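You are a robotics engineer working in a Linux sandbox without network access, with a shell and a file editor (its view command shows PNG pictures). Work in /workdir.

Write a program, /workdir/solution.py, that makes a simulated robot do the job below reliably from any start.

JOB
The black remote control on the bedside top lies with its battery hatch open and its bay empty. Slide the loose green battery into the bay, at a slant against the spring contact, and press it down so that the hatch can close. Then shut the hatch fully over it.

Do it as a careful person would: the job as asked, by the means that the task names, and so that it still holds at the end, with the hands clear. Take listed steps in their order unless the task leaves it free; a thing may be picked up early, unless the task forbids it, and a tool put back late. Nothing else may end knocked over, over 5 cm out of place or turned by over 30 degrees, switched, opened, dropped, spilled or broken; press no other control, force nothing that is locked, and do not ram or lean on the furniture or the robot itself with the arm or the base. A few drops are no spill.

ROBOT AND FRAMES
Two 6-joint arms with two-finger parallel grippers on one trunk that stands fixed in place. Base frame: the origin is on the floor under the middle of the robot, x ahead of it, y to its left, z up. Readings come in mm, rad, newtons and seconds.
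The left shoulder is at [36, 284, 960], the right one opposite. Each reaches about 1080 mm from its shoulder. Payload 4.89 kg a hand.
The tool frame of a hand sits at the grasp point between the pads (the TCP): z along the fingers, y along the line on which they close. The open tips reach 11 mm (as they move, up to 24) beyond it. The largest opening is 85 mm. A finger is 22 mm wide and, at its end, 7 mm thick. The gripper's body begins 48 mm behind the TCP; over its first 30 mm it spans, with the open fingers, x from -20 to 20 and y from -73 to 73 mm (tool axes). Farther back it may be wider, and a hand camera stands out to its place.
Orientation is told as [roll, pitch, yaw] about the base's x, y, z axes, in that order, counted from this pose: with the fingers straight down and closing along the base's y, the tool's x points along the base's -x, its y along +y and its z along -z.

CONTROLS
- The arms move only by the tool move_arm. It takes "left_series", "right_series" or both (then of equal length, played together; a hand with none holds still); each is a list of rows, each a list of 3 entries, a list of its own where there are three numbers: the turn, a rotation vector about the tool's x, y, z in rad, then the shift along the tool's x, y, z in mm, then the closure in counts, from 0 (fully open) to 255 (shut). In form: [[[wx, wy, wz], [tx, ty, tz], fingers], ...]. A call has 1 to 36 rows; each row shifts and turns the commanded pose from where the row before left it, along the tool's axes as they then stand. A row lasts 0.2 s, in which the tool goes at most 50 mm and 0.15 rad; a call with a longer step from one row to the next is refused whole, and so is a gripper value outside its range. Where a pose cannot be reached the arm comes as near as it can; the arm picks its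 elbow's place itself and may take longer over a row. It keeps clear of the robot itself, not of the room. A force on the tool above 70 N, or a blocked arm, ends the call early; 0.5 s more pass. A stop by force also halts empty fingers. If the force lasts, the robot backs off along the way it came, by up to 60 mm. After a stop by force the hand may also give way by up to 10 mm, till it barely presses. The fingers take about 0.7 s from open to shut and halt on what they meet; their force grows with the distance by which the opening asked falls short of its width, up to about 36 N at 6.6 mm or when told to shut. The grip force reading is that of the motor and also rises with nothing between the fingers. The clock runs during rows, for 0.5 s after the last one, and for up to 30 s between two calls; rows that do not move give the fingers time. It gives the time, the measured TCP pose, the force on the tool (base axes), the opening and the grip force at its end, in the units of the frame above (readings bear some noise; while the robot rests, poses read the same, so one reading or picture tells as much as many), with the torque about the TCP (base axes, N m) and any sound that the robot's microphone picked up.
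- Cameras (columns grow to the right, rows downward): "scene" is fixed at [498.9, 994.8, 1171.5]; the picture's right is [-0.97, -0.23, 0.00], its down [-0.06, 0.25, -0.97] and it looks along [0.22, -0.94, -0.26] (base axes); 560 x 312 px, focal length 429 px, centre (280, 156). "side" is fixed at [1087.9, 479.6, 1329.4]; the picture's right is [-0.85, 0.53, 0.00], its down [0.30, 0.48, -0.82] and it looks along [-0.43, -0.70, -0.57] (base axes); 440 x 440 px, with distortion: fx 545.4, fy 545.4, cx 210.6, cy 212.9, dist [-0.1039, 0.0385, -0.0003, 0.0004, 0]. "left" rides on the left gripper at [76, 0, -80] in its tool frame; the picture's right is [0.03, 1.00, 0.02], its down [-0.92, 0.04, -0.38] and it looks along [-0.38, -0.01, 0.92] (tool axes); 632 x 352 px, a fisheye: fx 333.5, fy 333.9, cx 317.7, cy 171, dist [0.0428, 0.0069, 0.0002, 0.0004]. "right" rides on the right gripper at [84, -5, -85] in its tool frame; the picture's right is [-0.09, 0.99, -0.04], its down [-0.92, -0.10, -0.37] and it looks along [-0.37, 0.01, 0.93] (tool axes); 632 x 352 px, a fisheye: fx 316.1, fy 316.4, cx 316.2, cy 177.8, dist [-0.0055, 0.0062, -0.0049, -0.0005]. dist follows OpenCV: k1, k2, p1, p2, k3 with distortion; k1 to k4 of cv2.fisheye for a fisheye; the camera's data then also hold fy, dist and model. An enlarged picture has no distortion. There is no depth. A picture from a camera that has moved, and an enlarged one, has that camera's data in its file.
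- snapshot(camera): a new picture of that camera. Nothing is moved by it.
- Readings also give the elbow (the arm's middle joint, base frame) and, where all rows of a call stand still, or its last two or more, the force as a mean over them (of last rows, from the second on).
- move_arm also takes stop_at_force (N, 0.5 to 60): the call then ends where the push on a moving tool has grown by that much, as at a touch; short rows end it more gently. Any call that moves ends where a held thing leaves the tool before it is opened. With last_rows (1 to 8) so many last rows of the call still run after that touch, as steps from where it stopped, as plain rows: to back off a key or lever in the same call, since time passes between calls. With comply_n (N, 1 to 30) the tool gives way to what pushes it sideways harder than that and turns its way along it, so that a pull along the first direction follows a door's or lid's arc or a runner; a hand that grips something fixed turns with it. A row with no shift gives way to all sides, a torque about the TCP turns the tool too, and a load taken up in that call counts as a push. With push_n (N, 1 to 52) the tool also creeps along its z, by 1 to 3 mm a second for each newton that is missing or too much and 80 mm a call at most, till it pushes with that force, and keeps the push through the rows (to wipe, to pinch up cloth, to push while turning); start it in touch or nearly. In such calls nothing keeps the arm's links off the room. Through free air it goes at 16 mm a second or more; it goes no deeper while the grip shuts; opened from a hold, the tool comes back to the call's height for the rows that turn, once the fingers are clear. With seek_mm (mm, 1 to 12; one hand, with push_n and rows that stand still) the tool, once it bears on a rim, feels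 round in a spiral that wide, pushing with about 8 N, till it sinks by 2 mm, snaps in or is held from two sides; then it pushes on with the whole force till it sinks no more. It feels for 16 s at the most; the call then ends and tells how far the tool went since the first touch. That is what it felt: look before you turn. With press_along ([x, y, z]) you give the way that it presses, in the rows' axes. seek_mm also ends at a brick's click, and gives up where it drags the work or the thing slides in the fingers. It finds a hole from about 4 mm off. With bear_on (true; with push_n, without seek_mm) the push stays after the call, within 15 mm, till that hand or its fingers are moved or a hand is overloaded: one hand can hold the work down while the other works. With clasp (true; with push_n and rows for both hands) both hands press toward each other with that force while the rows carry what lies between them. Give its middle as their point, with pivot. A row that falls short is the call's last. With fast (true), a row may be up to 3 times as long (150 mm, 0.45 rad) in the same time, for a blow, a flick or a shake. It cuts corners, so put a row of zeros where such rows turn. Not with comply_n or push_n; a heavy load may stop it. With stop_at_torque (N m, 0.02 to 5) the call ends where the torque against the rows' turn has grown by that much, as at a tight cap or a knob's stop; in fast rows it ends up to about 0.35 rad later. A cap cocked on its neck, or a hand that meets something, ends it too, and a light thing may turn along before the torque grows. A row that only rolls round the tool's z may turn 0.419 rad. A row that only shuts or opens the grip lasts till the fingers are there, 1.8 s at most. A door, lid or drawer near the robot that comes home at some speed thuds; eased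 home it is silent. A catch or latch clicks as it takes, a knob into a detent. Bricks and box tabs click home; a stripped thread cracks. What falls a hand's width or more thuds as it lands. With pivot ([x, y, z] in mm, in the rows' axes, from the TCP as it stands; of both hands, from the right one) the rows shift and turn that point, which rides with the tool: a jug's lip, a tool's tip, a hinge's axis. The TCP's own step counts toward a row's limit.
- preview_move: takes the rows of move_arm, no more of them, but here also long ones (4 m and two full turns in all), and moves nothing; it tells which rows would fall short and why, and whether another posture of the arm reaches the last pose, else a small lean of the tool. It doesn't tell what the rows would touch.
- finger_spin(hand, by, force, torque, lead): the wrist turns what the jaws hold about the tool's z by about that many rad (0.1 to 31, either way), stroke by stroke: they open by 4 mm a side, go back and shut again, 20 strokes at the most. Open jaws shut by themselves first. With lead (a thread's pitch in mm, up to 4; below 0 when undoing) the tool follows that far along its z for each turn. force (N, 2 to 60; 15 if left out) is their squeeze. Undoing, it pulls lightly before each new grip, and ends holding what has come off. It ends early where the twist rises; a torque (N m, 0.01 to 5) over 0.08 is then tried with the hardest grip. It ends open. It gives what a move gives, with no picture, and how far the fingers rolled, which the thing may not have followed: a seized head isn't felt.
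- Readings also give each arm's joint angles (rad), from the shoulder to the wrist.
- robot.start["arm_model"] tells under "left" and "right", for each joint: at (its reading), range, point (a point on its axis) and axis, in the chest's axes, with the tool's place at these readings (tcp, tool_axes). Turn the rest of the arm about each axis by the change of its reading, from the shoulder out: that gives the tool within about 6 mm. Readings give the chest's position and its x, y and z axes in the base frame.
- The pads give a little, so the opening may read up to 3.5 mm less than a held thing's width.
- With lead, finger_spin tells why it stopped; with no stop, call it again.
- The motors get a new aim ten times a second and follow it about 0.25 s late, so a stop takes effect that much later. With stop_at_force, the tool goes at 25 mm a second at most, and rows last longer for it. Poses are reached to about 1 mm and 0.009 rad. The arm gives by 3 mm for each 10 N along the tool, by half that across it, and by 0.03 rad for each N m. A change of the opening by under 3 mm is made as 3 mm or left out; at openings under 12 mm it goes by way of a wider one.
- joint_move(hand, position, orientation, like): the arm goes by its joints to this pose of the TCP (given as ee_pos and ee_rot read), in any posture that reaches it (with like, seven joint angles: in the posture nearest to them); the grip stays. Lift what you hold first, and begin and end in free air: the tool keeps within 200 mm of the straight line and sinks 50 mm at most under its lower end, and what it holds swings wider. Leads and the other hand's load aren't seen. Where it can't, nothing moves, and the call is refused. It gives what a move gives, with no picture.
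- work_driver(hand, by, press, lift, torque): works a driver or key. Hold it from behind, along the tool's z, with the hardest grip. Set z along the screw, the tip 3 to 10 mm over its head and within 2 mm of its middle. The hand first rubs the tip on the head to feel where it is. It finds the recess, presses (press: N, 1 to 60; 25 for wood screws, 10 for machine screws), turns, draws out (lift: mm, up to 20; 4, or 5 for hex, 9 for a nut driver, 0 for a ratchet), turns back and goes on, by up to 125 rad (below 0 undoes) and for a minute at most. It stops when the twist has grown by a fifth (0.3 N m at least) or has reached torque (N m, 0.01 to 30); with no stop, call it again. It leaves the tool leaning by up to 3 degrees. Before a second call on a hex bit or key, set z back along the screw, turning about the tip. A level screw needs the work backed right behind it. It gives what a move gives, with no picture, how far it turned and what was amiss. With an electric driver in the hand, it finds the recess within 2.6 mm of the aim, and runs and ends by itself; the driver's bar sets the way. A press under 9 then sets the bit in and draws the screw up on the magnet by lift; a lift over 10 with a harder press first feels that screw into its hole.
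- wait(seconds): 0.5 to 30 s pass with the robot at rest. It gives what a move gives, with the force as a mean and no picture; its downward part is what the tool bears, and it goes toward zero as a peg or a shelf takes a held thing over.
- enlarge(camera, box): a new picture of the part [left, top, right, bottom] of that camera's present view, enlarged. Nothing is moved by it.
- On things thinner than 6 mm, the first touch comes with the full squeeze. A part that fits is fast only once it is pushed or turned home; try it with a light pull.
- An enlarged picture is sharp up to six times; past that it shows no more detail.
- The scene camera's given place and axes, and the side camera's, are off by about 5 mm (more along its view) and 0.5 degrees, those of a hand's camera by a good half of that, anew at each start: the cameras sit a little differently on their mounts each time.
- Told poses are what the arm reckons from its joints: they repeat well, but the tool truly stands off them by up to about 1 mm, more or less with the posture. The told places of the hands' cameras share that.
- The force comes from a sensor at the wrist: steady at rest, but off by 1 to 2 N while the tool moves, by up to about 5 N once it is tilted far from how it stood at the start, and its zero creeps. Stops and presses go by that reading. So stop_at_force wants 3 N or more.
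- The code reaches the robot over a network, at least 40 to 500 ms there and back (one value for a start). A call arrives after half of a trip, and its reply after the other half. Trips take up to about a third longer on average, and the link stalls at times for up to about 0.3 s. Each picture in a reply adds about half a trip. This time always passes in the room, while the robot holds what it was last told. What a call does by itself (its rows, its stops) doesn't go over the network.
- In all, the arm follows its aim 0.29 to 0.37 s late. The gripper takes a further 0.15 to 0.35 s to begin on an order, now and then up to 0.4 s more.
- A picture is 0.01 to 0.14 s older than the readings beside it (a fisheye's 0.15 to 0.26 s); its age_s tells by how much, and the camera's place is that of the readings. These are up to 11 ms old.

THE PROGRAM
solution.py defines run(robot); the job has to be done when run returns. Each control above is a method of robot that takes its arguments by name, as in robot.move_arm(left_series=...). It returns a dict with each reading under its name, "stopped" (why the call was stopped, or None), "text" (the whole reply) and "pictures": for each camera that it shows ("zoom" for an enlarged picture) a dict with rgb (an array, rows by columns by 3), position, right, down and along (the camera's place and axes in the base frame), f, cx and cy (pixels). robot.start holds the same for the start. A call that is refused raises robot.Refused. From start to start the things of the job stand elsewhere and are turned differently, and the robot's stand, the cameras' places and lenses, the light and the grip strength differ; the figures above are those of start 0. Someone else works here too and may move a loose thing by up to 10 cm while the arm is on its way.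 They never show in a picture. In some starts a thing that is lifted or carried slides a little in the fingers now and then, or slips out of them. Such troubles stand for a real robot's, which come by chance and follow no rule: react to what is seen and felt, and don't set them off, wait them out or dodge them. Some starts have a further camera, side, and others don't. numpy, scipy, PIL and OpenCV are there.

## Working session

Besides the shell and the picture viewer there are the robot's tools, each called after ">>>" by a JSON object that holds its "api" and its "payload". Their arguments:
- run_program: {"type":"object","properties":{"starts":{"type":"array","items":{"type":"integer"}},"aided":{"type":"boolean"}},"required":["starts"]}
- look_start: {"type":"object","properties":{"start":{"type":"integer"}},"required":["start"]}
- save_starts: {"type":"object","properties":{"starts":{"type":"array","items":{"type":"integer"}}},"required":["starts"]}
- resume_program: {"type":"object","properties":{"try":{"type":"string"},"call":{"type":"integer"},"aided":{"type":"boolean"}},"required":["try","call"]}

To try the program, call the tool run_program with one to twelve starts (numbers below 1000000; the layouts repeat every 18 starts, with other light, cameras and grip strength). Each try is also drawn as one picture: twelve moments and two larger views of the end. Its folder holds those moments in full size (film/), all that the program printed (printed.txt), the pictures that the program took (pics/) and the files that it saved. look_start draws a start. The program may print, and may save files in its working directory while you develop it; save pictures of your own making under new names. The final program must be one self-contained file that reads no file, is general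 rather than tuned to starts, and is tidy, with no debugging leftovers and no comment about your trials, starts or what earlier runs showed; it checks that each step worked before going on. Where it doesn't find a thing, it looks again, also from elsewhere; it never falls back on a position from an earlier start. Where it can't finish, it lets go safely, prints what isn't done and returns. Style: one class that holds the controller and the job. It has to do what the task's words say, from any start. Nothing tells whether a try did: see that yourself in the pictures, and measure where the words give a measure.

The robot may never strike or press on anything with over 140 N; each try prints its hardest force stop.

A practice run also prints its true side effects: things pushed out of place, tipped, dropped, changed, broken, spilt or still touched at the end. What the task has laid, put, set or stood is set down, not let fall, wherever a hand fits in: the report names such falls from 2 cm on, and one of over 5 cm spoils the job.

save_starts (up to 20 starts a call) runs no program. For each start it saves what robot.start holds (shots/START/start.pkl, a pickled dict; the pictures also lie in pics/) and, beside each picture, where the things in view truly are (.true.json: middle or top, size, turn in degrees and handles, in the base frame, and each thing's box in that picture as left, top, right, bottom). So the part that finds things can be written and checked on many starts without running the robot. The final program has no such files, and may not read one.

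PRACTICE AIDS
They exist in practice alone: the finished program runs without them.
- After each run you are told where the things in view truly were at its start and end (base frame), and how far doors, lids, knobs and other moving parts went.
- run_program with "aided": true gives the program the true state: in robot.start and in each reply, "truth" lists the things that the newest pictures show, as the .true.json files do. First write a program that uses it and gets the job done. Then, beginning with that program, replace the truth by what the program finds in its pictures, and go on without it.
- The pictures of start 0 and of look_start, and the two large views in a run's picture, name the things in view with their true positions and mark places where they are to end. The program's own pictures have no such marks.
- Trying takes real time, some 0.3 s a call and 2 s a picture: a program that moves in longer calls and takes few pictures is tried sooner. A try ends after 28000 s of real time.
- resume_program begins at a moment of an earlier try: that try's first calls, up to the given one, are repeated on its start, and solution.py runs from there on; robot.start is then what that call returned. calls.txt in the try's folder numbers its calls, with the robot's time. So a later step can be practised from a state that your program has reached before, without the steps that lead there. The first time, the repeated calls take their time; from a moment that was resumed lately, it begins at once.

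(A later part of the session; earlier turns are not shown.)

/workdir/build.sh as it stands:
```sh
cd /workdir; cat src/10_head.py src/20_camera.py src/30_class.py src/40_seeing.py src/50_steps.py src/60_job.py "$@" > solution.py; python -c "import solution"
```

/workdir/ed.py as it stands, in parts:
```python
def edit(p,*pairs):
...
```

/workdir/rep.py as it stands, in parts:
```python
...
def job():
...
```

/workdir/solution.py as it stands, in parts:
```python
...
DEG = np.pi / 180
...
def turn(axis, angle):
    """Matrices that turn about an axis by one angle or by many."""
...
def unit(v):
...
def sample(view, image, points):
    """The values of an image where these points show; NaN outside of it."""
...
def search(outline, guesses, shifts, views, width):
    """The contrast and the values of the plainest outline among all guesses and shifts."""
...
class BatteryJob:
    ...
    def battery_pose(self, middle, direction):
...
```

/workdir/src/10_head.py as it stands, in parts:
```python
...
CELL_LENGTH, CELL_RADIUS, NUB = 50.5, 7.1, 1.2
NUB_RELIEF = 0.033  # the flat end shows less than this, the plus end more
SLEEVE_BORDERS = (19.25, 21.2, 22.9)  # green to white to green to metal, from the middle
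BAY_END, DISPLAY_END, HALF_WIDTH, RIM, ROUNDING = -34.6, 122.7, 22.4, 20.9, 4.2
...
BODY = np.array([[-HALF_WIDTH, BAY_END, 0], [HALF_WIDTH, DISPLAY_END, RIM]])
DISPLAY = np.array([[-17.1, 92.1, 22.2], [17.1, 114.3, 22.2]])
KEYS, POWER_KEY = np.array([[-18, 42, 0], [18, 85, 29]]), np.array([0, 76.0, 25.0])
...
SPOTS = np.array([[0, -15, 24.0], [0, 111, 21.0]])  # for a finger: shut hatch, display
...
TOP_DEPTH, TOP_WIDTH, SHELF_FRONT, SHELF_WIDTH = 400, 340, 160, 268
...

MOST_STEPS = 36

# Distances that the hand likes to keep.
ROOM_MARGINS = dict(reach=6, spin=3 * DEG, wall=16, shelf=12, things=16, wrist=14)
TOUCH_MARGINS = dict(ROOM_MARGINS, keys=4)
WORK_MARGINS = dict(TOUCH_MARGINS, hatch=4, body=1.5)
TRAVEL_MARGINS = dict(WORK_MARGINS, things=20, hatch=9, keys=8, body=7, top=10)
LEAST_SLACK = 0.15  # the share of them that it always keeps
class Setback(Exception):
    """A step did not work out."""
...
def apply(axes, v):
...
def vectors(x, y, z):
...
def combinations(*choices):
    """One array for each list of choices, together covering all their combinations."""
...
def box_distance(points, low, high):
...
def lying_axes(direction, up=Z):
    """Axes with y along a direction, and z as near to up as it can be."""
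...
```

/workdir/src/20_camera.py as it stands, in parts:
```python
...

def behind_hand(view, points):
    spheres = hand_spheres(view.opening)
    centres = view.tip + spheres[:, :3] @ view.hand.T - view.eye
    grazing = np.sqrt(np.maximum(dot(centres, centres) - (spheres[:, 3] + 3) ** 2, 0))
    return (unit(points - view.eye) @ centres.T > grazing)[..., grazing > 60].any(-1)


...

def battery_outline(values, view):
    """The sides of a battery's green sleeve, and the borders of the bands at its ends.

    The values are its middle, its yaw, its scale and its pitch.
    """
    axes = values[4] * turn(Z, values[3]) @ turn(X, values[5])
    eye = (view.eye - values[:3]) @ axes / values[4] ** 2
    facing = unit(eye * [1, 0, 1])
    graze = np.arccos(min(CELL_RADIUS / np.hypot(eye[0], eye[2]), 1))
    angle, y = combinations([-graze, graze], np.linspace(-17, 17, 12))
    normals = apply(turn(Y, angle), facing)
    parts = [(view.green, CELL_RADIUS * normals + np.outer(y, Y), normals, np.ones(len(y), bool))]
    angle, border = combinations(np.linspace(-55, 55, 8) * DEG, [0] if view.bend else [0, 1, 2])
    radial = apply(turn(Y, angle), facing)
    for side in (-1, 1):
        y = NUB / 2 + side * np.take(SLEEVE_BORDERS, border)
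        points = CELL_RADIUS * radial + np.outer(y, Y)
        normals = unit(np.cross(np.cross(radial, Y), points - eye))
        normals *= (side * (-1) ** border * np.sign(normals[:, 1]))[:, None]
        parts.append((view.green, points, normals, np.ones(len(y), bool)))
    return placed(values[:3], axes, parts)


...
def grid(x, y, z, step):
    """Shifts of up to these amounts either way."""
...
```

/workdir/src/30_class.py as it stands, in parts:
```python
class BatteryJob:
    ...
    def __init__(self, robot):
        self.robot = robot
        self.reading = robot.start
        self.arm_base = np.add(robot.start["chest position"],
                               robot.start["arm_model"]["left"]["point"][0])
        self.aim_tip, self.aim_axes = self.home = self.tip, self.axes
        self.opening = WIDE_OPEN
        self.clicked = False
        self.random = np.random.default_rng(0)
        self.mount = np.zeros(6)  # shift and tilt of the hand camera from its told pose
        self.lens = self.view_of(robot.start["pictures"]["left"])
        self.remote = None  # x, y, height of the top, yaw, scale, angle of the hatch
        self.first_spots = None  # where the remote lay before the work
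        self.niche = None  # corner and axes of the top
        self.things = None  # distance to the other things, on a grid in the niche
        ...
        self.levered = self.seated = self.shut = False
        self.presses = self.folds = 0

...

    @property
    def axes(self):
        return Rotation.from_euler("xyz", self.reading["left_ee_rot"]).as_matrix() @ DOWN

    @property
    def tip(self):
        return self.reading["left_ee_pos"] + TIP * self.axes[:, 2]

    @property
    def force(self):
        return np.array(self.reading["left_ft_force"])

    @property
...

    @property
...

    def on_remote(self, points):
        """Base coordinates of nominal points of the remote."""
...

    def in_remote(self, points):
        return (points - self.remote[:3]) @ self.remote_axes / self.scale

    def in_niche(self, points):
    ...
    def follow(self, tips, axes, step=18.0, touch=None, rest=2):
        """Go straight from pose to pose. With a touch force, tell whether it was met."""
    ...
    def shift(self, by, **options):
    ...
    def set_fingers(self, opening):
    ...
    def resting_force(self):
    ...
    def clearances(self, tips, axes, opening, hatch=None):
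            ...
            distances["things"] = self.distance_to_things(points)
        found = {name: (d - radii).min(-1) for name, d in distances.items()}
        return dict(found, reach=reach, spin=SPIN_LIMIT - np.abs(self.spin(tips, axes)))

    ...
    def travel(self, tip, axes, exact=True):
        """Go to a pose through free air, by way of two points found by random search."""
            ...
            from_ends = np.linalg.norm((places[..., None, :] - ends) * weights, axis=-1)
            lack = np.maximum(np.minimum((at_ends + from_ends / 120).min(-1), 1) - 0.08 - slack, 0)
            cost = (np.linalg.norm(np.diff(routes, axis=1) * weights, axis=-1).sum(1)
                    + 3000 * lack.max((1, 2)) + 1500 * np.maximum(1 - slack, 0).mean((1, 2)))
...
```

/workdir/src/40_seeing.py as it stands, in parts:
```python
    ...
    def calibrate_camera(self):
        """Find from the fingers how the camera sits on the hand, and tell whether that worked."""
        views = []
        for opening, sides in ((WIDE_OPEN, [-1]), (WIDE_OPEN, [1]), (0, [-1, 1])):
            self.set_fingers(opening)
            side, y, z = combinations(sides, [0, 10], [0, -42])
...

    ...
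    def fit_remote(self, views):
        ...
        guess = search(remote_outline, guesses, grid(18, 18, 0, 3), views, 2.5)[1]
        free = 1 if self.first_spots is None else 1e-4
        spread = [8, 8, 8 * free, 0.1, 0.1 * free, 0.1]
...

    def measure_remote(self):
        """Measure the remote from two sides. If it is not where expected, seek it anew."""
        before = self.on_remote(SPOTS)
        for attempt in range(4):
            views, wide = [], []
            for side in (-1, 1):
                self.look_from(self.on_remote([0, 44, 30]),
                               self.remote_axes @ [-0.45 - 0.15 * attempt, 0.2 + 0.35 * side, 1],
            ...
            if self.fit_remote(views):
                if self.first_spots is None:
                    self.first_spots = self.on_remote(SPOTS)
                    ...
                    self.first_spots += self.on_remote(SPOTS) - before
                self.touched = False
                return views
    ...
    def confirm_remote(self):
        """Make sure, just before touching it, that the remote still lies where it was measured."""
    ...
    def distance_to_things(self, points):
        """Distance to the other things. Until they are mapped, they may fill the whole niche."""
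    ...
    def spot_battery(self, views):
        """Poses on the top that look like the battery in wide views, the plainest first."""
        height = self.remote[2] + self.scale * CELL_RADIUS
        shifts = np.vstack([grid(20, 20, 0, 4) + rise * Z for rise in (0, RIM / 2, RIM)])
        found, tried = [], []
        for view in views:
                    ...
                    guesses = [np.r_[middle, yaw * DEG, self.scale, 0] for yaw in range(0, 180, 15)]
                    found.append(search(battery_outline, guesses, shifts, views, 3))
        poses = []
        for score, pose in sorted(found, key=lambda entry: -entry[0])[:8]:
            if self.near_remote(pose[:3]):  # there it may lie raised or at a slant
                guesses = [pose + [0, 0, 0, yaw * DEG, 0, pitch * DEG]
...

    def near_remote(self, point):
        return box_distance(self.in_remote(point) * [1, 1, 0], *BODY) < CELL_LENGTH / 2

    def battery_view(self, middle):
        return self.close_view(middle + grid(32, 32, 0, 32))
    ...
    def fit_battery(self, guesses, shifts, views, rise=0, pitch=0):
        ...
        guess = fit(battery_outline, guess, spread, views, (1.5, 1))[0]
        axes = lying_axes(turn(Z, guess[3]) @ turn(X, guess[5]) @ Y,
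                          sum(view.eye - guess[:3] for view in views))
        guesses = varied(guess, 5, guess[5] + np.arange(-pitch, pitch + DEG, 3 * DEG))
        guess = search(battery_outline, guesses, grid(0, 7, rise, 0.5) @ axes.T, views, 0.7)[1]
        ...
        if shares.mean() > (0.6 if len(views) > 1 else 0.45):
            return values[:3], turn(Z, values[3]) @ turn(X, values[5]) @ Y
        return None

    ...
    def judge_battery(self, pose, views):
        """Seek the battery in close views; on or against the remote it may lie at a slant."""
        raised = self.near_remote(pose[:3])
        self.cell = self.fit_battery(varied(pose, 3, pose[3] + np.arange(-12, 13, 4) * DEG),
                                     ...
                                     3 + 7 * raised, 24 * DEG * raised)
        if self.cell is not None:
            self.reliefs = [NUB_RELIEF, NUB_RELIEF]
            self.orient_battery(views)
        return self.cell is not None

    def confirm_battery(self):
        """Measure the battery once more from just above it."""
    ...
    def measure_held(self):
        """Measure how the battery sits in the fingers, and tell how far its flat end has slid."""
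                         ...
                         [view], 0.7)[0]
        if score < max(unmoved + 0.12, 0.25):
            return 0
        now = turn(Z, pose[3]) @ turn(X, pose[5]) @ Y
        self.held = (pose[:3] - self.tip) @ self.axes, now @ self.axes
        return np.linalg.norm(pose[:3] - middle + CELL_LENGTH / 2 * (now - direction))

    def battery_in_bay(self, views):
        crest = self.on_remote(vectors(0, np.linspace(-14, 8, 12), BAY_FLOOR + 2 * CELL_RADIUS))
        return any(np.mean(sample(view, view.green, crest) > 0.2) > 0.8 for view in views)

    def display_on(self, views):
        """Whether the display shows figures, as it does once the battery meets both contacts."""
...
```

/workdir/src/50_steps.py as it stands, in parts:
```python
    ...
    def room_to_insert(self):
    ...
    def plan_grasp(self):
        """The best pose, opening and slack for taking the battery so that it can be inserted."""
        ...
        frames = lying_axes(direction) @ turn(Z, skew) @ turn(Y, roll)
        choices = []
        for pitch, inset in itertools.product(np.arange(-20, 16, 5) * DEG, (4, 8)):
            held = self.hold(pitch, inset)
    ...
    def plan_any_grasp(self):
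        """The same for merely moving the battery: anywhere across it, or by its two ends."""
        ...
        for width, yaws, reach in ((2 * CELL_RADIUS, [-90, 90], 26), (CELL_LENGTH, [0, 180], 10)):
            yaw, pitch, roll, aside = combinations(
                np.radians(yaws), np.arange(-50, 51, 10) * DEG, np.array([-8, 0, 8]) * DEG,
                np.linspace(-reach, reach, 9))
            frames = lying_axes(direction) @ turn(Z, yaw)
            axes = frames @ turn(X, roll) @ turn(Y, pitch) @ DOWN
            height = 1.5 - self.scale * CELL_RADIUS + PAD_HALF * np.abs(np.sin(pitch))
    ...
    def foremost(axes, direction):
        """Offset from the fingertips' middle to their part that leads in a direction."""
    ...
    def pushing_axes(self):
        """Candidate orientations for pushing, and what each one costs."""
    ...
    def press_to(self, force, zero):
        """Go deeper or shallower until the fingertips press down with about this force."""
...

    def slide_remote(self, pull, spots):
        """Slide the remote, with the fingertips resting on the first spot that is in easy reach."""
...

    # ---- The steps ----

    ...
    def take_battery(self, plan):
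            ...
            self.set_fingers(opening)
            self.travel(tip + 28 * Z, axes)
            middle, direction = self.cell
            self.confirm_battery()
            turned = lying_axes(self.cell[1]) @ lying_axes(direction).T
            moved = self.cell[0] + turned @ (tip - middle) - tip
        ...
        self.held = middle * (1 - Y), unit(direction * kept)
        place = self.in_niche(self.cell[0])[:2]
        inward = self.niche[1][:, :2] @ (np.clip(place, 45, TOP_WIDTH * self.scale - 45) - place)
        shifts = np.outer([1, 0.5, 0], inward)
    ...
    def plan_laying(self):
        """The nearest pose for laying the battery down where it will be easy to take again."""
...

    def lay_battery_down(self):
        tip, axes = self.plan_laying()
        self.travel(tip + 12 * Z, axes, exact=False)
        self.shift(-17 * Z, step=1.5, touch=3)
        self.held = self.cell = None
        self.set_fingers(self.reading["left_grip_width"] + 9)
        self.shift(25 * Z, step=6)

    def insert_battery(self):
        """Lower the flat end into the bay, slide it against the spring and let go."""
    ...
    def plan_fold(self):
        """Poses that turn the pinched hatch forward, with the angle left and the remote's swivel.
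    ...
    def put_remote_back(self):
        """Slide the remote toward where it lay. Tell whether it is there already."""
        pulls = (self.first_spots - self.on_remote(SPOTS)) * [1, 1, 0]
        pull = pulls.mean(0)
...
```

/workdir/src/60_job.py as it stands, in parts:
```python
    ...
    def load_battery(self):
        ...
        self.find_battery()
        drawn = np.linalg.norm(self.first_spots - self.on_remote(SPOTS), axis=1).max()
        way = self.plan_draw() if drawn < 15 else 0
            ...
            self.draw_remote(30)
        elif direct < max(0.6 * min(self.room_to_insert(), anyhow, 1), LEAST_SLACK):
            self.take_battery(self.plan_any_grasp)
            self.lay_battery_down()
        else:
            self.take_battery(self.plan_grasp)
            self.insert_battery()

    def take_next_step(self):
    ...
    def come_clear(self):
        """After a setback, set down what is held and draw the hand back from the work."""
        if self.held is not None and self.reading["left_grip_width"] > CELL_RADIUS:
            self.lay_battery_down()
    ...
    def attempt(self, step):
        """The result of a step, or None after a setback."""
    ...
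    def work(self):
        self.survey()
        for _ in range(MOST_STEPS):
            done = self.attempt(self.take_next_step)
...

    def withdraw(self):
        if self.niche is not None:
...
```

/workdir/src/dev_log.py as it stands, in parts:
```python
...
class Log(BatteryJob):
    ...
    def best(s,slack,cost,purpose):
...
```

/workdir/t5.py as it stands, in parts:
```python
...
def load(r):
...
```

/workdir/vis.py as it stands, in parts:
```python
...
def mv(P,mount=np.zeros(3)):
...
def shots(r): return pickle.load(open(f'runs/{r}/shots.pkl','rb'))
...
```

View /workdir/runs/032_start36/film.png

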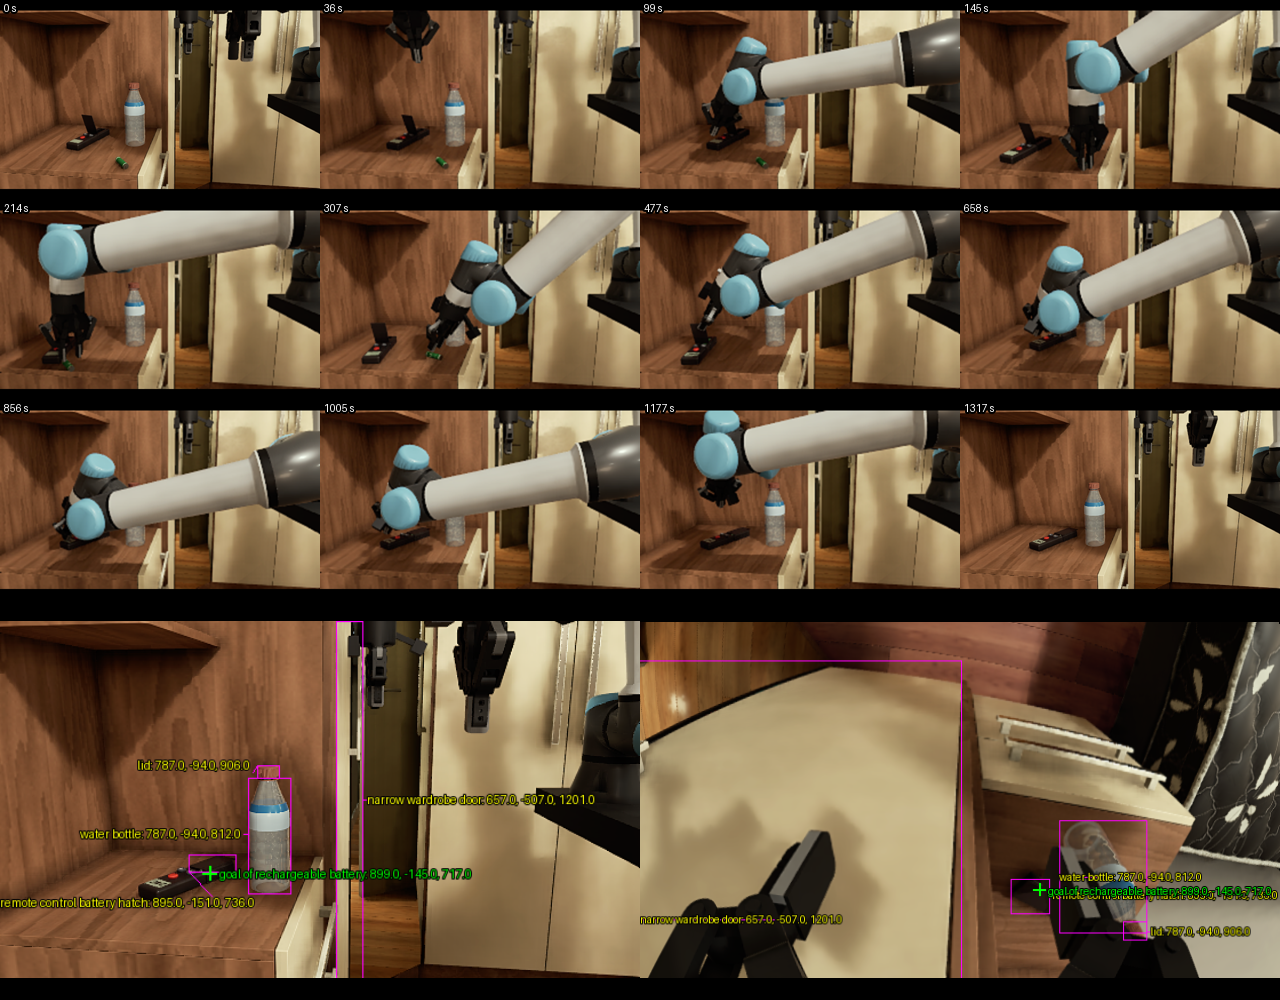

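```bash
cd /workdir && grep -n -E '^ *(5[0-9]|6[0-9]|7[0-2])\b' runs/032_start36/calls.txt | cut -c1-260; cat show.py vis.py | head -60; cat t5.py | head -30; python show.py 4 400 0.7 032_start36:21,22,23,24,25,26,27,28
```

```text
50:50 136.7 s enlarge
51:51 138.0 s move_arm
52:52 142.4 s move_arm
53:53 143.9 s move_arm
54:54 145.4 s move_arm
55:55 147.9 s move_arm
56:56 148.1 s enlarge
57:57 155.3 s move_arm
58:58 156.8 s move_arm
59:59 157.0 s enlarge
60:60 157.4 s snapshot
61:61 161.4 s move_arm
62:62 167.5 s move_arm
63:63 167.7 s enlarge
64:64 171.7 s move_arm
65:65 171.9 s enlarge
66:66 176.8 s move_arm
67:67 177.0 s snapshot
68:68 181.0 s move_arm
69:69 181.2 s snapshot
70:70 190.3 s move_arm
71:71 190.5 s enlarge
72:72 198.1 s move_arm
from vis import *
# show.py cols width gamma run:tag[,tag] ...
ims=[]
for a in sys.argv[4:]:
    r,tags=a.split(':'); S=pickle.load(open(f'runs/{r}/shots.pkl','rb'))
    for i,P in enumerate(S):
        if P['tag'] in tags.split(',') or str(i) in tags.split(','):
            im=(255*(P['rgb'][:,:,::-1]/255.)**float(sys.argv[3])).astype(np.uint8).copy(); cv2.putText(im,f"{r} {i} {P['tag']}",(3,16),0,.6,(0,255,255),1); ims.append(im)
sheet(ims,int(sys.argv[1]),int(sys.argv[2]))
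import sys,time,pickle
from truth import *
exec(''.join(open('src/'+f).read() for f in ('10_head.py','20_camera.py')))
np.set_printoptions(precision=2,suppress=True,linewidth=170)
def mv(P,mount=np.zeros(3)):
    v=make_view(P,np.r_[mount,0,0,0][:6],P['tip'],P['axes'],P['opening']); v.rgb=P['rgb']; return v
def draw(view,parts,k=1,g=.7):
    im=cv2.resize((255*(view.rgb[:,:,::-1]/255.)**g).astype(np.uint8),None,fx=k,fy=k)
    for _,p,n,s in parts:
        for u in project(view,p[s]): cv2.circle(im,tuple(int(x) for x in ((u+.5)*k-.5)*16),20,(255,255,0),-1,cv2.LINE_AA,4)
    return im
def sheet(ims,cols,w,out='pics/m.png'):
    ims=[cv2.resize(i,(w,int(w*i.shape[0]/i.shape[1])),interpolation=cv2.INTER_AREA) for i in ims]; rows=[]
    for i in range(0,len(ims),cols):
        r=ims[i:i+cols]; h=max(x.shape[0] for x in r)
        rows.append(np.hstack([np.pad(x,((0,h-x.shape[0]),(0,0),(0,0))) for x in r]+[np.zeros((h,w,3),np.uint8)]*(cols-len(r))))
    cv2.imwrite(out,np.vstack(rows))
def true_remote(T):
    b=T['battery bay']; h=T['battery hatch']; d=T['narrow wardrobe door']; pv=np.array(d['pivot']); v=d['centre']-pv; sc=np.hypot(*v[:2])/200
    yaw=(b['yaw']*DEG+np.arctan2(-h['axis'][1],-h['axis'][0]))/2
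    return np.r_[b['top'][:2],b['top'][2]-3*sc,yaw,sc,h['now']*DEG]
U=np.array([1,1,1,1/DEG,100,1/DEG])
import glob
RUNS=['011_start0','011_start3','015_start18','015_start20','015_start24']+['023_start%d'%i for i in (2,4,5,7,9,10)]
def shots(r): return pickle.load(open(f'runs/{r}/shots.pkl','rb'))
def mount(r): return np.load(f'runs/{r}/mount.npy')[:3]+[.9,0,-.8]
RUNS=RUNS[2:]
def true_niche(T):
    d=T['narrow wardrobe door']; pv=np.array(d['pivot']); v=d['centre']-pv; sc=np.hypot(*v[:2])/200; yaw=np.arctan2(v[0],-v[1])-1.5*DEG
    c=pv+turn(Z,yaw)@[39*sc,45*sc,0]; c[2]=true_remote(T)[2]; return np.r_[c,yaw,sc]
from rep import *
def load(r):
    S=shots(r); j=job(); st=pickle.load(open(f'runs/{r}/state.pkl','rb')); vars(j).update(st); return S,j
if __name__=='__main__':
    S,j=load(sys.argv[1]); ims=[]
    for i in map(int,sys.argv[2:]):
        P=S[i]; j.remote=P['remote']; v=mv(P,P['mount'])
        points = j.on_remote(vectors(*combinations([-16, 16], np.arange(-28, 90, 6), [RIM])))
        ok=~behind_hand(v,points); w=j.wood_in(v); bare=sample(v,w,points[ok]); print(i,ok.sum(),np.nansum(bare))
        ims+=[draw(v,[(0,points,0,ok)]),cv2.cvtColor((w*255).astype(np.uint8),cv2.COLOR_GRAY2BGR)]
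    sheet(ims,2,632)
```

View /workdir/pics/m.png

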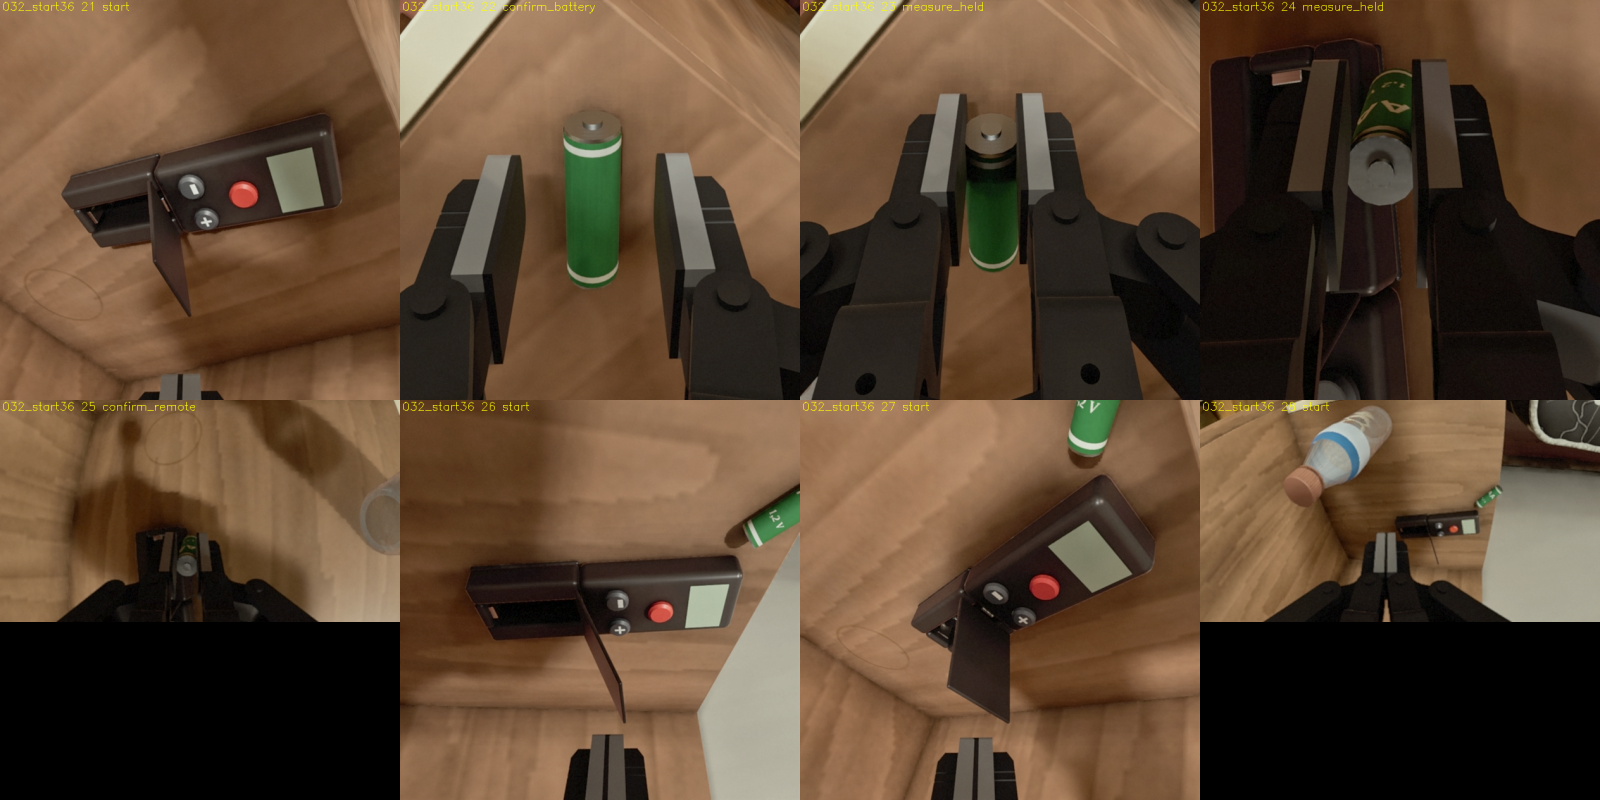

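```bash
cd /workdir
cat rep.py; cat > t18.py <<'E'
from t5 import *
import solution as so
for r in sorted(glob.glob('runs/02[678]_*')+glob.glob('runs/032*')):
    r=r[5:]; S=shots(r); out=[]
    for i,P in enumerate(S):
        if P['tag']=='measure_held':
            v=mv(P,P['mount']); j=job(); j.remote=P['remote']; m=P['tip']+P['axes']@P['held'][0]; d=P['axes']@P['held'][1]; c=P['axes'][:,1]
            g=[j.battery_pose(m,t@d) for t in turn(c,np.arange(-16,17)*DEG)]
            sh=np.outer(np.arange(-9,9.1,.3),unit(np.cross(c,m-v.eye)))
            s,p=search(battery_outline,g,sh,[v],.7); u=search(battery_outline,[g[16]],np.zeros((1,3)),[v],.7)[0]
            crest=m+np.outer(np.linspace(0,14,12),d)+7*unit(np.cross(np.cross(d,v.eye-m),d))
            out.append('%d: %.2f/%.2f g%.1f'%(i,u,s,np.mean(sample(v,v.green,crest)>.2)))
    print(r,' | '.join(out))
E
python t18.py; python show.py 4 400 0.7 032_start25:23,24,25,26
```

```text
# replay helper: job object fed from recorded shots
from vis import *
import vis
exec(''.join(open('src/'+f).read() for f in ('30_class.py','40_seeing.py','50_steps.py')),vis.__dict__)
BatteryJob=vis.BatteryJob
class R: pass
def job():
    r=R(); r.start=start(0); return BatteryJob(r)
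def views(S,r,*tags): return [mv(P,mount(r)) for P in S if P['tag'] in tags]
def err(v,t): d=(v[:6]-t)*U; d[:3]=d[:3]@turn(Z,t[3]); return d.round(1)
def topview(j,T):
    h=(j.things<0).sum(2)*VOXEL; im=cv2.applyColorMap(cv2.resize(np.clip(h,0,255).astype(np.uint8),None,fx=8,fy=8,interpolation=0),cv2.COLORMAP_INFERNO)
    for n,t in T.items():
        if 'foot_top_z' in t:
            c=j.in_niche(np.array(t['centre']))+4; b=cv2.boxPoints(((c[1],c[0]),(t['size'][1],t['size'][0]),-(t['yaw']-np.arctan2(j.niche[1][1,0],j.niche[1][0,0])/DEG)))
            cv2.polylines(im,[b.astype(int)],True,(0,255,0)); cv2.putText(im,'%s %d/%d'%(n[:9],t['foot_top_z'][1]-j.remote[2],h[min(int(c[0]/8),len(h)-1),min(int(c[1]/8),h.shape[1]-1)]),(int(c[1])-50,int(c[0])),0,.5,(255,255,255))
    return im
026_start0 21: 0.47/0.60 g1.0 | 22: 0.36/0.60 g1.0
026_start2 21: 0.39/0.51 g1.0 | 22: 0.46/0.46 g1.0 | 31: 0.51/0.54 g1.0 | 32: 0.38/0.49 g1.0
026_start4 18: 0.42/0.52 g1.0 | 26: 0.24/0.58 g1.0 | 27: 0.38/0.41 g1.0
027_start1 18: 0.17/0.22 g1.0 | 19: 0.17/0.26 g1.0
027_start11 22: 0.39/0.59 g1.0 | 30: 0.47/0.64 g1.0
027_start12 22: 0.15/0.22 g1.0 | 23: 0.42/0.42 g1.0
027_start3 25: 0.28/0.56 g1.0 | 26: 0.54/0.54 g1.0
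027_start6 21: 0.39/0.47 g1.0 | 22: -0.01/0.46 g1.0
027_start8 18: 0.46/0.51 g1.0 | 19: 0.55/0.64 g1.0
028_start11 27: 0.56/0.65 g1.0 | 35: 0.59/0.66 g1.0 | 36: 0.40/0.51 g1.0
028_start13 20: 0.58/0.62 g1.0 | 21: 0.50/0.57 g1.0
028_start14 20: 0.65/0.66 g1.0 | 21: 0.61/0.66 g1.0
032_start15 20: 0.40/0.57 g1.0 | 28: 0.46/0.46 g1.0 | 29: 0.44/0.54 g1.0
032_start16 20: 0.35/0.35 g1.0 | 28: 0.33/0.42 g1.0 | 29: 0.47/0.47 g1.0
032_start17 20: 0.52/0.62 g1.0 | 21: 0.56/0.62 g1.0
032_start23 27: 0.31/0.60 g1.0 | 35: -0.02/0.42 g1.0 | 36: 0.53/0.54 g1.0
032_start25 20: 0.49/0.62 g1.0
032_start36 23: 0.33/0.58 g1.0 | 24: -0.09/0.08 g0.0 | 34: 0.26/0.61 g0.9 | 49: 0.43/0.54 g1.0 | 50: 0.48/0.59 g1.0
```

View /workdir/pics/m.png

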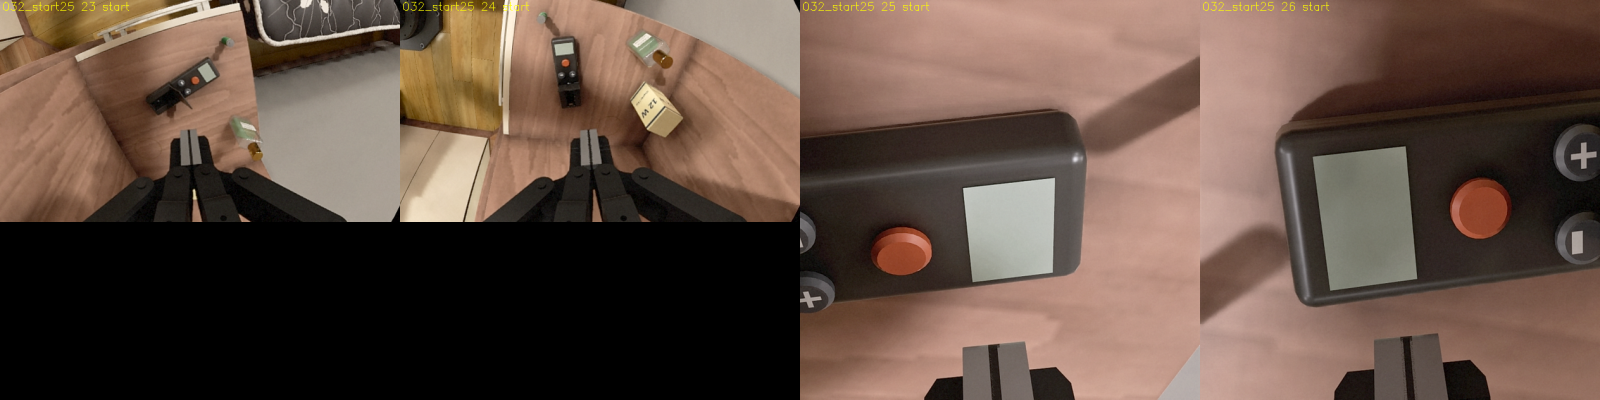

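```bash
cd /workdir && python - <<'E'
from ed import edit
edit('src/10_head.py',
("NUB_RELIEF =","UPRIGHT = 89.9 * DEG  # the pitch of a standing battery, which leaves its yaw defined\nNUB_RELIEF ="),
("MOST_STEPS = 36\n","MOST_STEPS, MOST_SETBACKS = 40, 7  # in all, and in a row\n"),
("body=7, top=10)","body=7, top=10, battery=8)"),
("DISPLAY = np.array","MIDDLE = np.array([0, (BAY_END + DISPLAY_END) / 2, 0])\nDISPLAY = np.array"),
)
edit('src/30_class.py',
("        self.first_spots = None  # where the remote lay before the work\n","        self.place = None  # the same for where it lay before the work\n"),
("self.presses = self.folds = 0","self.presses = self.folds = self.draws = self.returns = 0"),
(('    def on_remote(self, points):','    def in_remote'),'''    @property
    def standing(self):
        return abs(self.cell[1][2]) > 0.95

    def on_remote(self, points, pose=None):
        """Base coordinates of nominal points of the remote, where it lies or at another pose."""
        pose = self.remote if pose is None else pose
        return pose[:3] + self.scale * apply(turn(Z, pose[3]), points)

'''),
("""        found = {name: (d - radii)""","""        if self.cell is not None:
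            middle, direction = self.cell
            along = np.clip((points - middle) @ direction, -20, 20)[..., None] * direction
            distances["battery"] = np.linalg.norm(points - middle - along, axis=-1) - CELL_RADIUS
        found = {name: (d - radii)"""),
("""            lack = np.maximum(np.minimum((at_ends + from_ends / 120).min(-1), 1) - 0.08 - slack, 0)
""","""            due = np.minimum(np.maximum(at_ends, 0) + from_ends / 120, at_ends + from_ends / 12)
            lack = np.maximum(np.minimum(due.min(-1), 1) - 0.08 - slack, 0)
"""),
)
edit('src/40_seeing.py',
("1 if self.first_spots is None","1 if self.place is None"),
("        before = self.on_remote(SPOTS)\n","        before = self.remote.copy()\n"),
("self.on_remote([0, 44, 30])","self.on_remote(MIDDLE + 30 * Z)"),
(("                if self.first_spots is None:","                self.touched = False"),
"""                if self.place is None:
                    self.place = self.remote.copy()
                elif not self.touched:  # where someone else has laid it is now its place
                    self.place += self.remote - before
"""),
("""                    found.append(search(battery_outline, guesses, shifts, views, 3))
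""","""                    found.append(search(battery_outline, guesses, shifts, views, 3))
                    guesses = [np.r_[middle + rise * Z, 0, self.scale, UPRIGHT]]
                    found.append(search(battery_outline, guesses, grid(27, 27, 0, 3), views, 3))
"""),
("""        shifts = np.vstack([grid(20, 20, 0, 4) + rise * Z for rise in (0, RIM / 2, RIM)])
""","""        rise = self.scale * (CELL_LENGTH / 2 - CELL_RADIUS)
        shifts = np.vstack([grid(20, 20, 0, 4) + z * Z for z in (0, RIM / 2, RIM)])
"""),
("if self.near_remote(pose[:3]):  # there it may lie raised or at a slant","if self.may_lean(pose):"),
(("    def near_remote(self, point):","    def battery_view"),'''    def may_lean(self, pose):
        """Whether a battery about here may rest on the remote, raised or at a slant."""
        distance = box_distance(self.in_remote(pose[:3]) * [1, 1, 0], *BODY)
        return distance < CELL_LENGTH / 2 and pose[5] < UPRIGHT

'''),
("""            return values[:3], turn(Z, values[3]) @ turn(X, values[5]) @ Y
""","""            return values[:3], battery_direction(values)
"""),
("""        axes = lying_axes(turn(Z, guess[3]) @ turn(X, guess[5]) @ Y,
                          sum(view.eye - guess[:3] for view in views))
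""","""        axes = lying_axes(battery_direction(guess), sum(view.eye - guess[:3] for view in views))
"""),
("""        views = []
        for yaw in (pose[3], pose[3] + np.pi):
""","""        self.cell = pose[:3], battery_direction(pose)
        views = []
        for yaw in np.radians([100, 10]) if self.standing else (pose[3], pose[3] + np.pi):
"""),
("raised = self.near_remote(pose[:3])","raised = self.may_lean(pose)"),
(("        if score < max(unmoved + 0.12, 0.25):","    def battery_in_bay"),'''        if score < max(unmoved + 0.12, 0.25):
            pose = self.battery_pose(middle, direction)
        now = battery_direction(pose)
        if not shows_green(view, pose[:3] + np.outer(np.linspace(6, 20, 12), now)):
            swung = turn(Y, 50 * DEG) @ -X
            self.held = 15 * swung - [6, 0, 6], swung
            raise Setback("the battery has swung down in the fingers")
        self.held = (pose[:3] - self.tip) @ self.axes, now @ self.axes
        return np.linalg.norm(pose[:3] - middle + CELL_LENGTH / 2 * (now - direction))

'''),
("return any(np.mean(sample(view, view.green, crest) > 0.2) > 0.8 for view in views)","return any(shows_green(view, crest) for view in views)"),
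)
edit('src/20_camera.py',
("def behind_hand(view","""def shows_green(view, points):
    return np.mean(sample(view, view.green, points) > 0.2) > 0.7


def behind_hand(view"""),
("def battery_outline(values","""def battery_direction(values):
    return turn(Z, values[3]) @ turn(X, values[5]) @ Y


def battery_outline(values"""))
edit('src/50_steps.py',
("""        choices = []
        for width, yaws, reach in""","""        sides = np.arange(0, 360 if self.standing else 1, 20) * DEG
        choices = []
        for width, yaws, reach in"""),
("""            yaw, pitch, roll, aside = combinations(
                np.radians(yaws), np.arange""","""            side, yaw, pitch, roll, aside = combinations(
                sides, np.radians(yaws), np.arange"""),
("frames = lying_axes(direction) @ turn(Z, yaw)\n","frames = lying_axes(direction) @ turn(Y, side) @ turn(Z, yaw)\n"),
(("    def slide_remote(self, pull, spots):","    # ---- The steps ----"),'''    def poses_toward(self, goal):
        """Poses of the remote on its way over the top to a place and yaw."""
        return self.remote + np.outer(np.linspace(0, 1, 5), goal - self.remote) * [1, 1, 0, 1, 0, 0]

    def slide_remote(self, goal, spots):
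        """Slide and turn the remote, with the fingertips on the first spot that is in easy reach."""
        axes, cost = self.pushing_axes()
        spot, choice = combinations(np.arange(len(spots)), np.arange(len(axes)))
        poses = self.poses_toward(goal)
        axes = turn(Z, poses[:, 3] - self.remote[3]) @ axes[choice, None]
        tips = np.stack([self.on_remote(spots[spot], pose) for pose in poses], 1)
        tips -= self.foremost(axes, -Z)
        margins = dict(TOUCH_MARGINS, hatch=4) if self.remote[5] > 20 * DEG else TOUCH_MARGINS
        ways = tips + np.outer([0, 20], Z)[:, None, None]
        slack = np.minimum(self.slack(ways[:, :, 0], axes[:, 0], 0, margins).min(0),
                           self.slack(ways[:, :, 2::2], axes[:, 2::2], 0, ROOM_MARGINS).min((0, 2)))
        index = self.best(slack, cost[choice] + 40 * spot, "slide the remote")
        tips, axes = tips[index], axes[index]
        self.set_fingers(0)
        self.travel(tips[0] + 16 * Z, axes[0])
        self.confirm_remote()
        zero = self.force
        if self.shift(-24 * Z, step=1.5, touch=3):
            self.resting_force()
            self.press_to(5, zero)
            self.follow(self.aim_tip + tips - tips[0], axes, step=4)
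            self.remote = poses[-1]
        self.shift(24 * Z, step=5)

    def drawn_out(self, pose, way):
        """A pose of the remote, shifted toward its display."""
        return np.r_[self.on_remote(way / self.scale * Y, pose), pose[3:]]

    def can_slide_remote(self, goal):
        """Whether the top is free for the remote to slide there."""
        x, y = combinations([-HALF_WIDTH, 0, HALF_WIDTH], np.linspace(BAY_END, DISPLAY_END, 5))
        swept = np.vstack([self.on_remote(vectors(x, y, RIM), p) for p in self.poses_toward(goal)])
        swept = swept[box_distance(self.in_remote(swept), *BODY) > 4]
        return (np.all(self.distance_to_things(swept) > 15)
                and np.all(np.linalg.norm(swept - self.cell[0], axis=1) > 45)
                and np.all(self.in_niche(swept)[:, 1] < TOP_WIDTH * self.scale - 10))

    def plan_draw(self):
        """A pose out of the corner at which bay and hatch are in better reach, or None."""
        here, costs = self.remote, []
        goals = [self.drawn_out(self.place, way) for way in range(0, 101, 20)]
        goals = [here] + [self.poses_toward(goal)[-1] for goal in goals if self.can_slide_remote(goal)]
        for goal in goals:
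            self.remote = goal
            try:
                upright = max(self.plan_fold()[2] / DEG - 65, 0)
            except Setback:
                upright = 50
            lack = (upright + 60 * max(1.5 - self.room_to_insert(), 0)
                    + 100 * max(0.8 - self.plan_any_grasp()[3], 0))
            costs.append(lack + 0.15 * np.linalg.norm(goal[:2] - here[:2]) + 6 * (goal is not here))
            if lack < 12:
                break
        self.remote = here
        return goals[np.argmin(costs)] if np.argmin(costs) else None

    def draw_remote(self, goal):
        self.draws += 1
        self.slide_remote(goal, SPOTS[1:])

'''),
("""            self.travel(tip + 28 * Z, axes)
            middle, direction = self.cell
            self.confirm_battery()
""","""            self.travel(tip + (48 if self.standing else 28) * Z, axes)
            middle, direction = self.cell
            if not self.standing:
                self.confirm_battery()
"""),
("""        place = self.in_niche(self.cell[0])[:2]
""","""        place, self.cell = self.in_niche(self.cell[0])[:2], None
"""),
("""        self.travel(tip + 12 * Z, axes, exact=False)
        self.shift(-17 * Z, step=1.5, touch=3)
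        self.held = self.cell = None
""","""        height = 12 + 25 * abs(self.held[1][2])
        self.travel(tip + height * Z, axes, exact=False)
        self.shift(-(height + 5) * Z, step=1.5, touch=3)
        self.held = None
"""),
(("        pulls = (self.first_spots",None),'''        pull = (self.on_remote(MIDDLE, self.place) - self.on_remote(MIDDLE)) * [1, 1, 0]
        off = max(np.linalg.norm(pull) / 28, abs(self.place[3] - self.remote[3]) / (19 * DEG))
        if off < min(1 + 0.1 * self.returns, 1.5):
            return True
        self.returns += 1
        leading_first = SPOTS[np.argsort(-self.on_remote(SPOTS) @ pull)]
        self.slide_remote(0.9 * self.place + 0.1 * self.remote, leading_first)
        return False

'''))
edit('src/60_job.py',
(("        drawn = np.linalg.norm(self.first_spots","        elif direct <"),'''        goal = self.plan_draw() if self.draws < 4 else None
        if goal is not None:
            self.draw_remote(goal)
            self.measure_remote()
        direct, anyhow = self.plan_grasp()[3], self.plan_any_grasp()[3]
        ahead = self.drawn_out(self.remote, 30)
        if max(direct, anyhow) < LEAST_SLACK and self.draws < 6 and self.can_slide_remote(ahead):
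            self.draw_remote(ahead)
'''),
("""        if self.held is not None and self.reading""","""        self.touched |= self.held is not None
        if self.held is not None and self.reading"""),
(("        for _ in range(MOST_STEPS):","    def withdraw"),'''        setbacks = 0
        for _ in range(MOST_STEPS):
            done = self.attempt(self.take_next_step)
            setbacks = setbacks + 1 if done is None else 0
            if setbacks:
                self.come_clear()
            if done or setbacks == MOST_SETBACKS:
                break
        return done

'''),
("""            self.lay_battery_down()
        self.held = None
        if self.remote is not None and self.tip[2] < self.remote[2] + 90:
            self.shift(12 * Z - 14 * self.axes[:, 2], step=5)
""","""            self.attempt(self.lay_battery_down)
        self.held = None
        if self.tip[2] < self.remote[2] + 90:
            self.attempt(lambda: self.shift(12 * Z - 14 * self.axes[:, 2], step=5))
"""))
edit('src/dev_log.py',("x=a[0]\n","x=a[0]*[1,1,1,1/DEG,100,1/DEG]\n"))
E
sh build.sh src/dev_log.py; grep -n "first_spots\|near_remote" src/[1-6]0*; sed -n '/def come_clear/,/def withdraw/p' src/60_job.py
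```

```text
    def come_clear(self):
        """After a setback, set down what is held and draw the hand back from the work."""
        self.touched |= self.held is not None
        if self.held is not None and self.reading["left_grip_width"] > CELL_RADIUS:
            self.attempt(self.lay_battery_down)
        self.held = None
        if self.tip[2] < self.remote[2] + 90:
            self.attempt(lambda: self.shift(12 * Z - 14 * self.axes[:, 2], step=5))

    def attempt(self, step):
        """The result of a step, or None after a setback."""
        try:
            return step()
        except (Setback, self.robot.Refused) as trouble:
            print("Setback:", trouble)
            return None

    def work(self):
        self.survey()
        setbacks = 0
        for _ in range(MOST_STEPS):
            done = self.attempt(self.take_next_step)
            setbacks = setbacks + 1 if done is None else 0
            if setbacks:
                self.come_clear()
            if done or setbacks == MOST_SETBACKS:
                break
        return done

    def withdraw(self):
```

```bash
cd /workdir && python - <<'E'
from ed import edit
edit('src/10_head.py',("= 40, 7 ","= 40, 9 "))
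edit('src/50_steps.py',
(("    def lay_battery_down(self):","        self.held = None\n        self.set_fingers(self.reading"),'''    def lay_battery_down(self):
        tip, axes = self.plan_laying()
        self.travel(tip + (12 + 25 * abs(self.held[1][2])) * Z, axes, exact=False)
        self.release_battery()

    def release_battery(self):
        """Lower the held battery until it rests on something, and let go."""
        self.shift((self.remote[2] - 4 - self.aim_tip[2]) * Z, step=1.5, touch=3)
'''),
("""        goals = [here] + [self.poses_toward(goal)[-1] for goal in goals if self.can_slide_remote(goal)]
""","""        goals = [here] + [self.poses_toward(g)[-1] for g in goals if self.can_slide_remote(g)]
"""),
("Slide and turn the remote, with the fingertips on the first spot that is in easy reach.","Slide and turn the remote, with the fingertips on the first spot in easy reach."))
edit('src/60_job.py',
(("        if self.held is not None and self.reading","        self.held = None\n"),'''        for step in (self.lay_battery_down, self.lay_battery_down, self.release_battery):
            if self.held is not None and self.reading["left_grip_width"] > CELL_RADIUS:
                self.attempt(step)
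'''))
E
sh build.sh src/dev_log.py; cat > t18.py <<'E'
from t5 import *
for r in sorted(glob.glob('runs/02[678]_*')+glob.glob('runs/032*')):
    r=r[5:]; S=shots(r); out=[]
    for i,P in enumerate(S):
        if P['tag']=='measure_held':
            class J(BatteryJob):
                tip=P['tip']; axes=P['axes']
                def battery_view(s,m): return mv(P,P['mount'])
            j=job(); j.__class__=J; j.remote=P['remote']; j.held=P['held']
            try: out.append('%.1f'%j.measure_held())
            except Setback as e: out.append('SWUNG')
    print(r,*out,end='; ')
E
python t18.py; cat > t19.py <<'E'
from t5 import *
S,j=load('032_start25'); W=[i for i,P in enumerate(S) if P.get('model')=='fisheye' and i>20][:16]; print(W)
for a,b in zip(W[::2],W[1::2]):
    t=time.time(); print(a,[p*[1,1,1,1/DEG,1,1/DEG] for p in j.spot_battery([mv(S[i],S[i]['mount']) for i in (a,b)])],round(time.time()-t))
j.cell=np.array([819,81,697.5]),battery_direction([0,0,0,0,1,UPRIGHT])
for f in (j.plan_grasp,j.plan_any_grasp,j.plan_draw):
    t=time.time(); print(f(),time.time()-t)
E
python t19.py; grep -n -B3 -A3 ' 102\.' runs/032_start25/calls.txt | head -12
```

```text
026_start0 0.3 0.3; 026_start2 0.0 0.0 0.0 0.0; 026_start4 0.0 1.4 0.0; 027_start1 0.0 0.0; 027_start11 0.4 0.3; 027_start12 0.0 0.0; 027_start3 0.4 0.0; 027_start6 0.0 1.2; 027_start8 0.0 0.0; 028_start11 0.0 0.0 0.0; 028_start13 0.0 0.0; 028_start14 0.0 0.0; 032_start15 0.3 0.0 0.0; 032_start16 0.0 0.0 0.0; 032_start17 0.0 0.0; 032_start23 0.4 2.0 0.0; 032_start25 0.3; 032_start36 4.2 SWUNG 1.3 0.0 0.0; [23, 24, 27, 28, 33, 34, 41, 42, 49, 50, 53, 54, 59, 60, 65, 66]
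23 [array([818.41,  81.31, 698.09,   0.  ,   0.93,  89.9 ]), array([863.47,  23.58, 688.64, 105.  ,   0.93,   0.  ])] 3
27 [array([820.42,  81.77, 698.09,   0.  ,   0.93,  89.9 ]), array([865.59,  22.39, 688.64, 105.  ,   0.93,   0.  ]), array([887.7 , -19.63, 691.64,  30.  ,   0.93, -12.  ])] 4
33 [array([817.94,  78.55, 698.09,   0.  ,   0.93,  89.9 ]), array([864.24,  23.73, 688.64, 105.  ,   0.93,   0.  ]), array([885.26, -17.14, 694.64,  38.  ,   0.93,   0.  ])] 4
41 [array([819.7 ,  81.09, 698.09,   0.  ,   0.93,  89.9 ]), array([865.84,  22.55, 688.64, 112.  ,   0.93,   0.  ])] 4
49 [array([819.08,  81.29, 698.09,   0.  ,   0.93,  89.9 ]), array([865.29,  22.75, 685.64, 105.  ,   0.93, -12.  ])] 3
53 [array([817.33,  78.96, 698.09,   0.  ,   0.93,  89.9 ]), array([865.64,  22.41, 688.64, 105.  ,   0.93,   0.  ]), array([883.97, -16.5 , 702.09,  37.  ,   0.93, -12.  ])] 4
59 [array([820.21,  81.36, 698.09,   0.  ,   0.93,  89.9 ]), array([864.71,  24.04, 688.64, 105.  ,   0.93,   0.  ])] 3
65 [array([820.34,  79.76, 698.09,   0.  ,   0.93,  89.9 ]), array([864.58,  22.96, 688.64, 105.  ,   0.93,   0.  ])] 4
(array([821.62,  83.19, 682.2 ]), array([[ 0.08, -0.97,  0.23],
       [-0.25,  0.21,  0.94],
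       [-0.96, -0.14, -0.23]]), 30, np.float64(-6.678805935334991)) 0.5895612239837646
(array([819.  ,  81.39, 697.5 ]), array([[ 0.  , -1.  , -0.  ],
       [-0.5 ,  0.  , -0.87],
       [ 0.87,  0.  , -0.5 ]]), np.float64(22.221734648224295), np.float64(1.5815006086192558)) 3.0680058002471924Traceback (most recent call last):
  File "/workdir/t19.py", line 7, in <module>
    t=time.time(); print(f(),time.time()-t)
                         ~^^
  File "<string>", line 738, in plan_draw
  File "<string>", line 724, in drawn_out
TypeError: 'NoneType' object is not subscriptable
```

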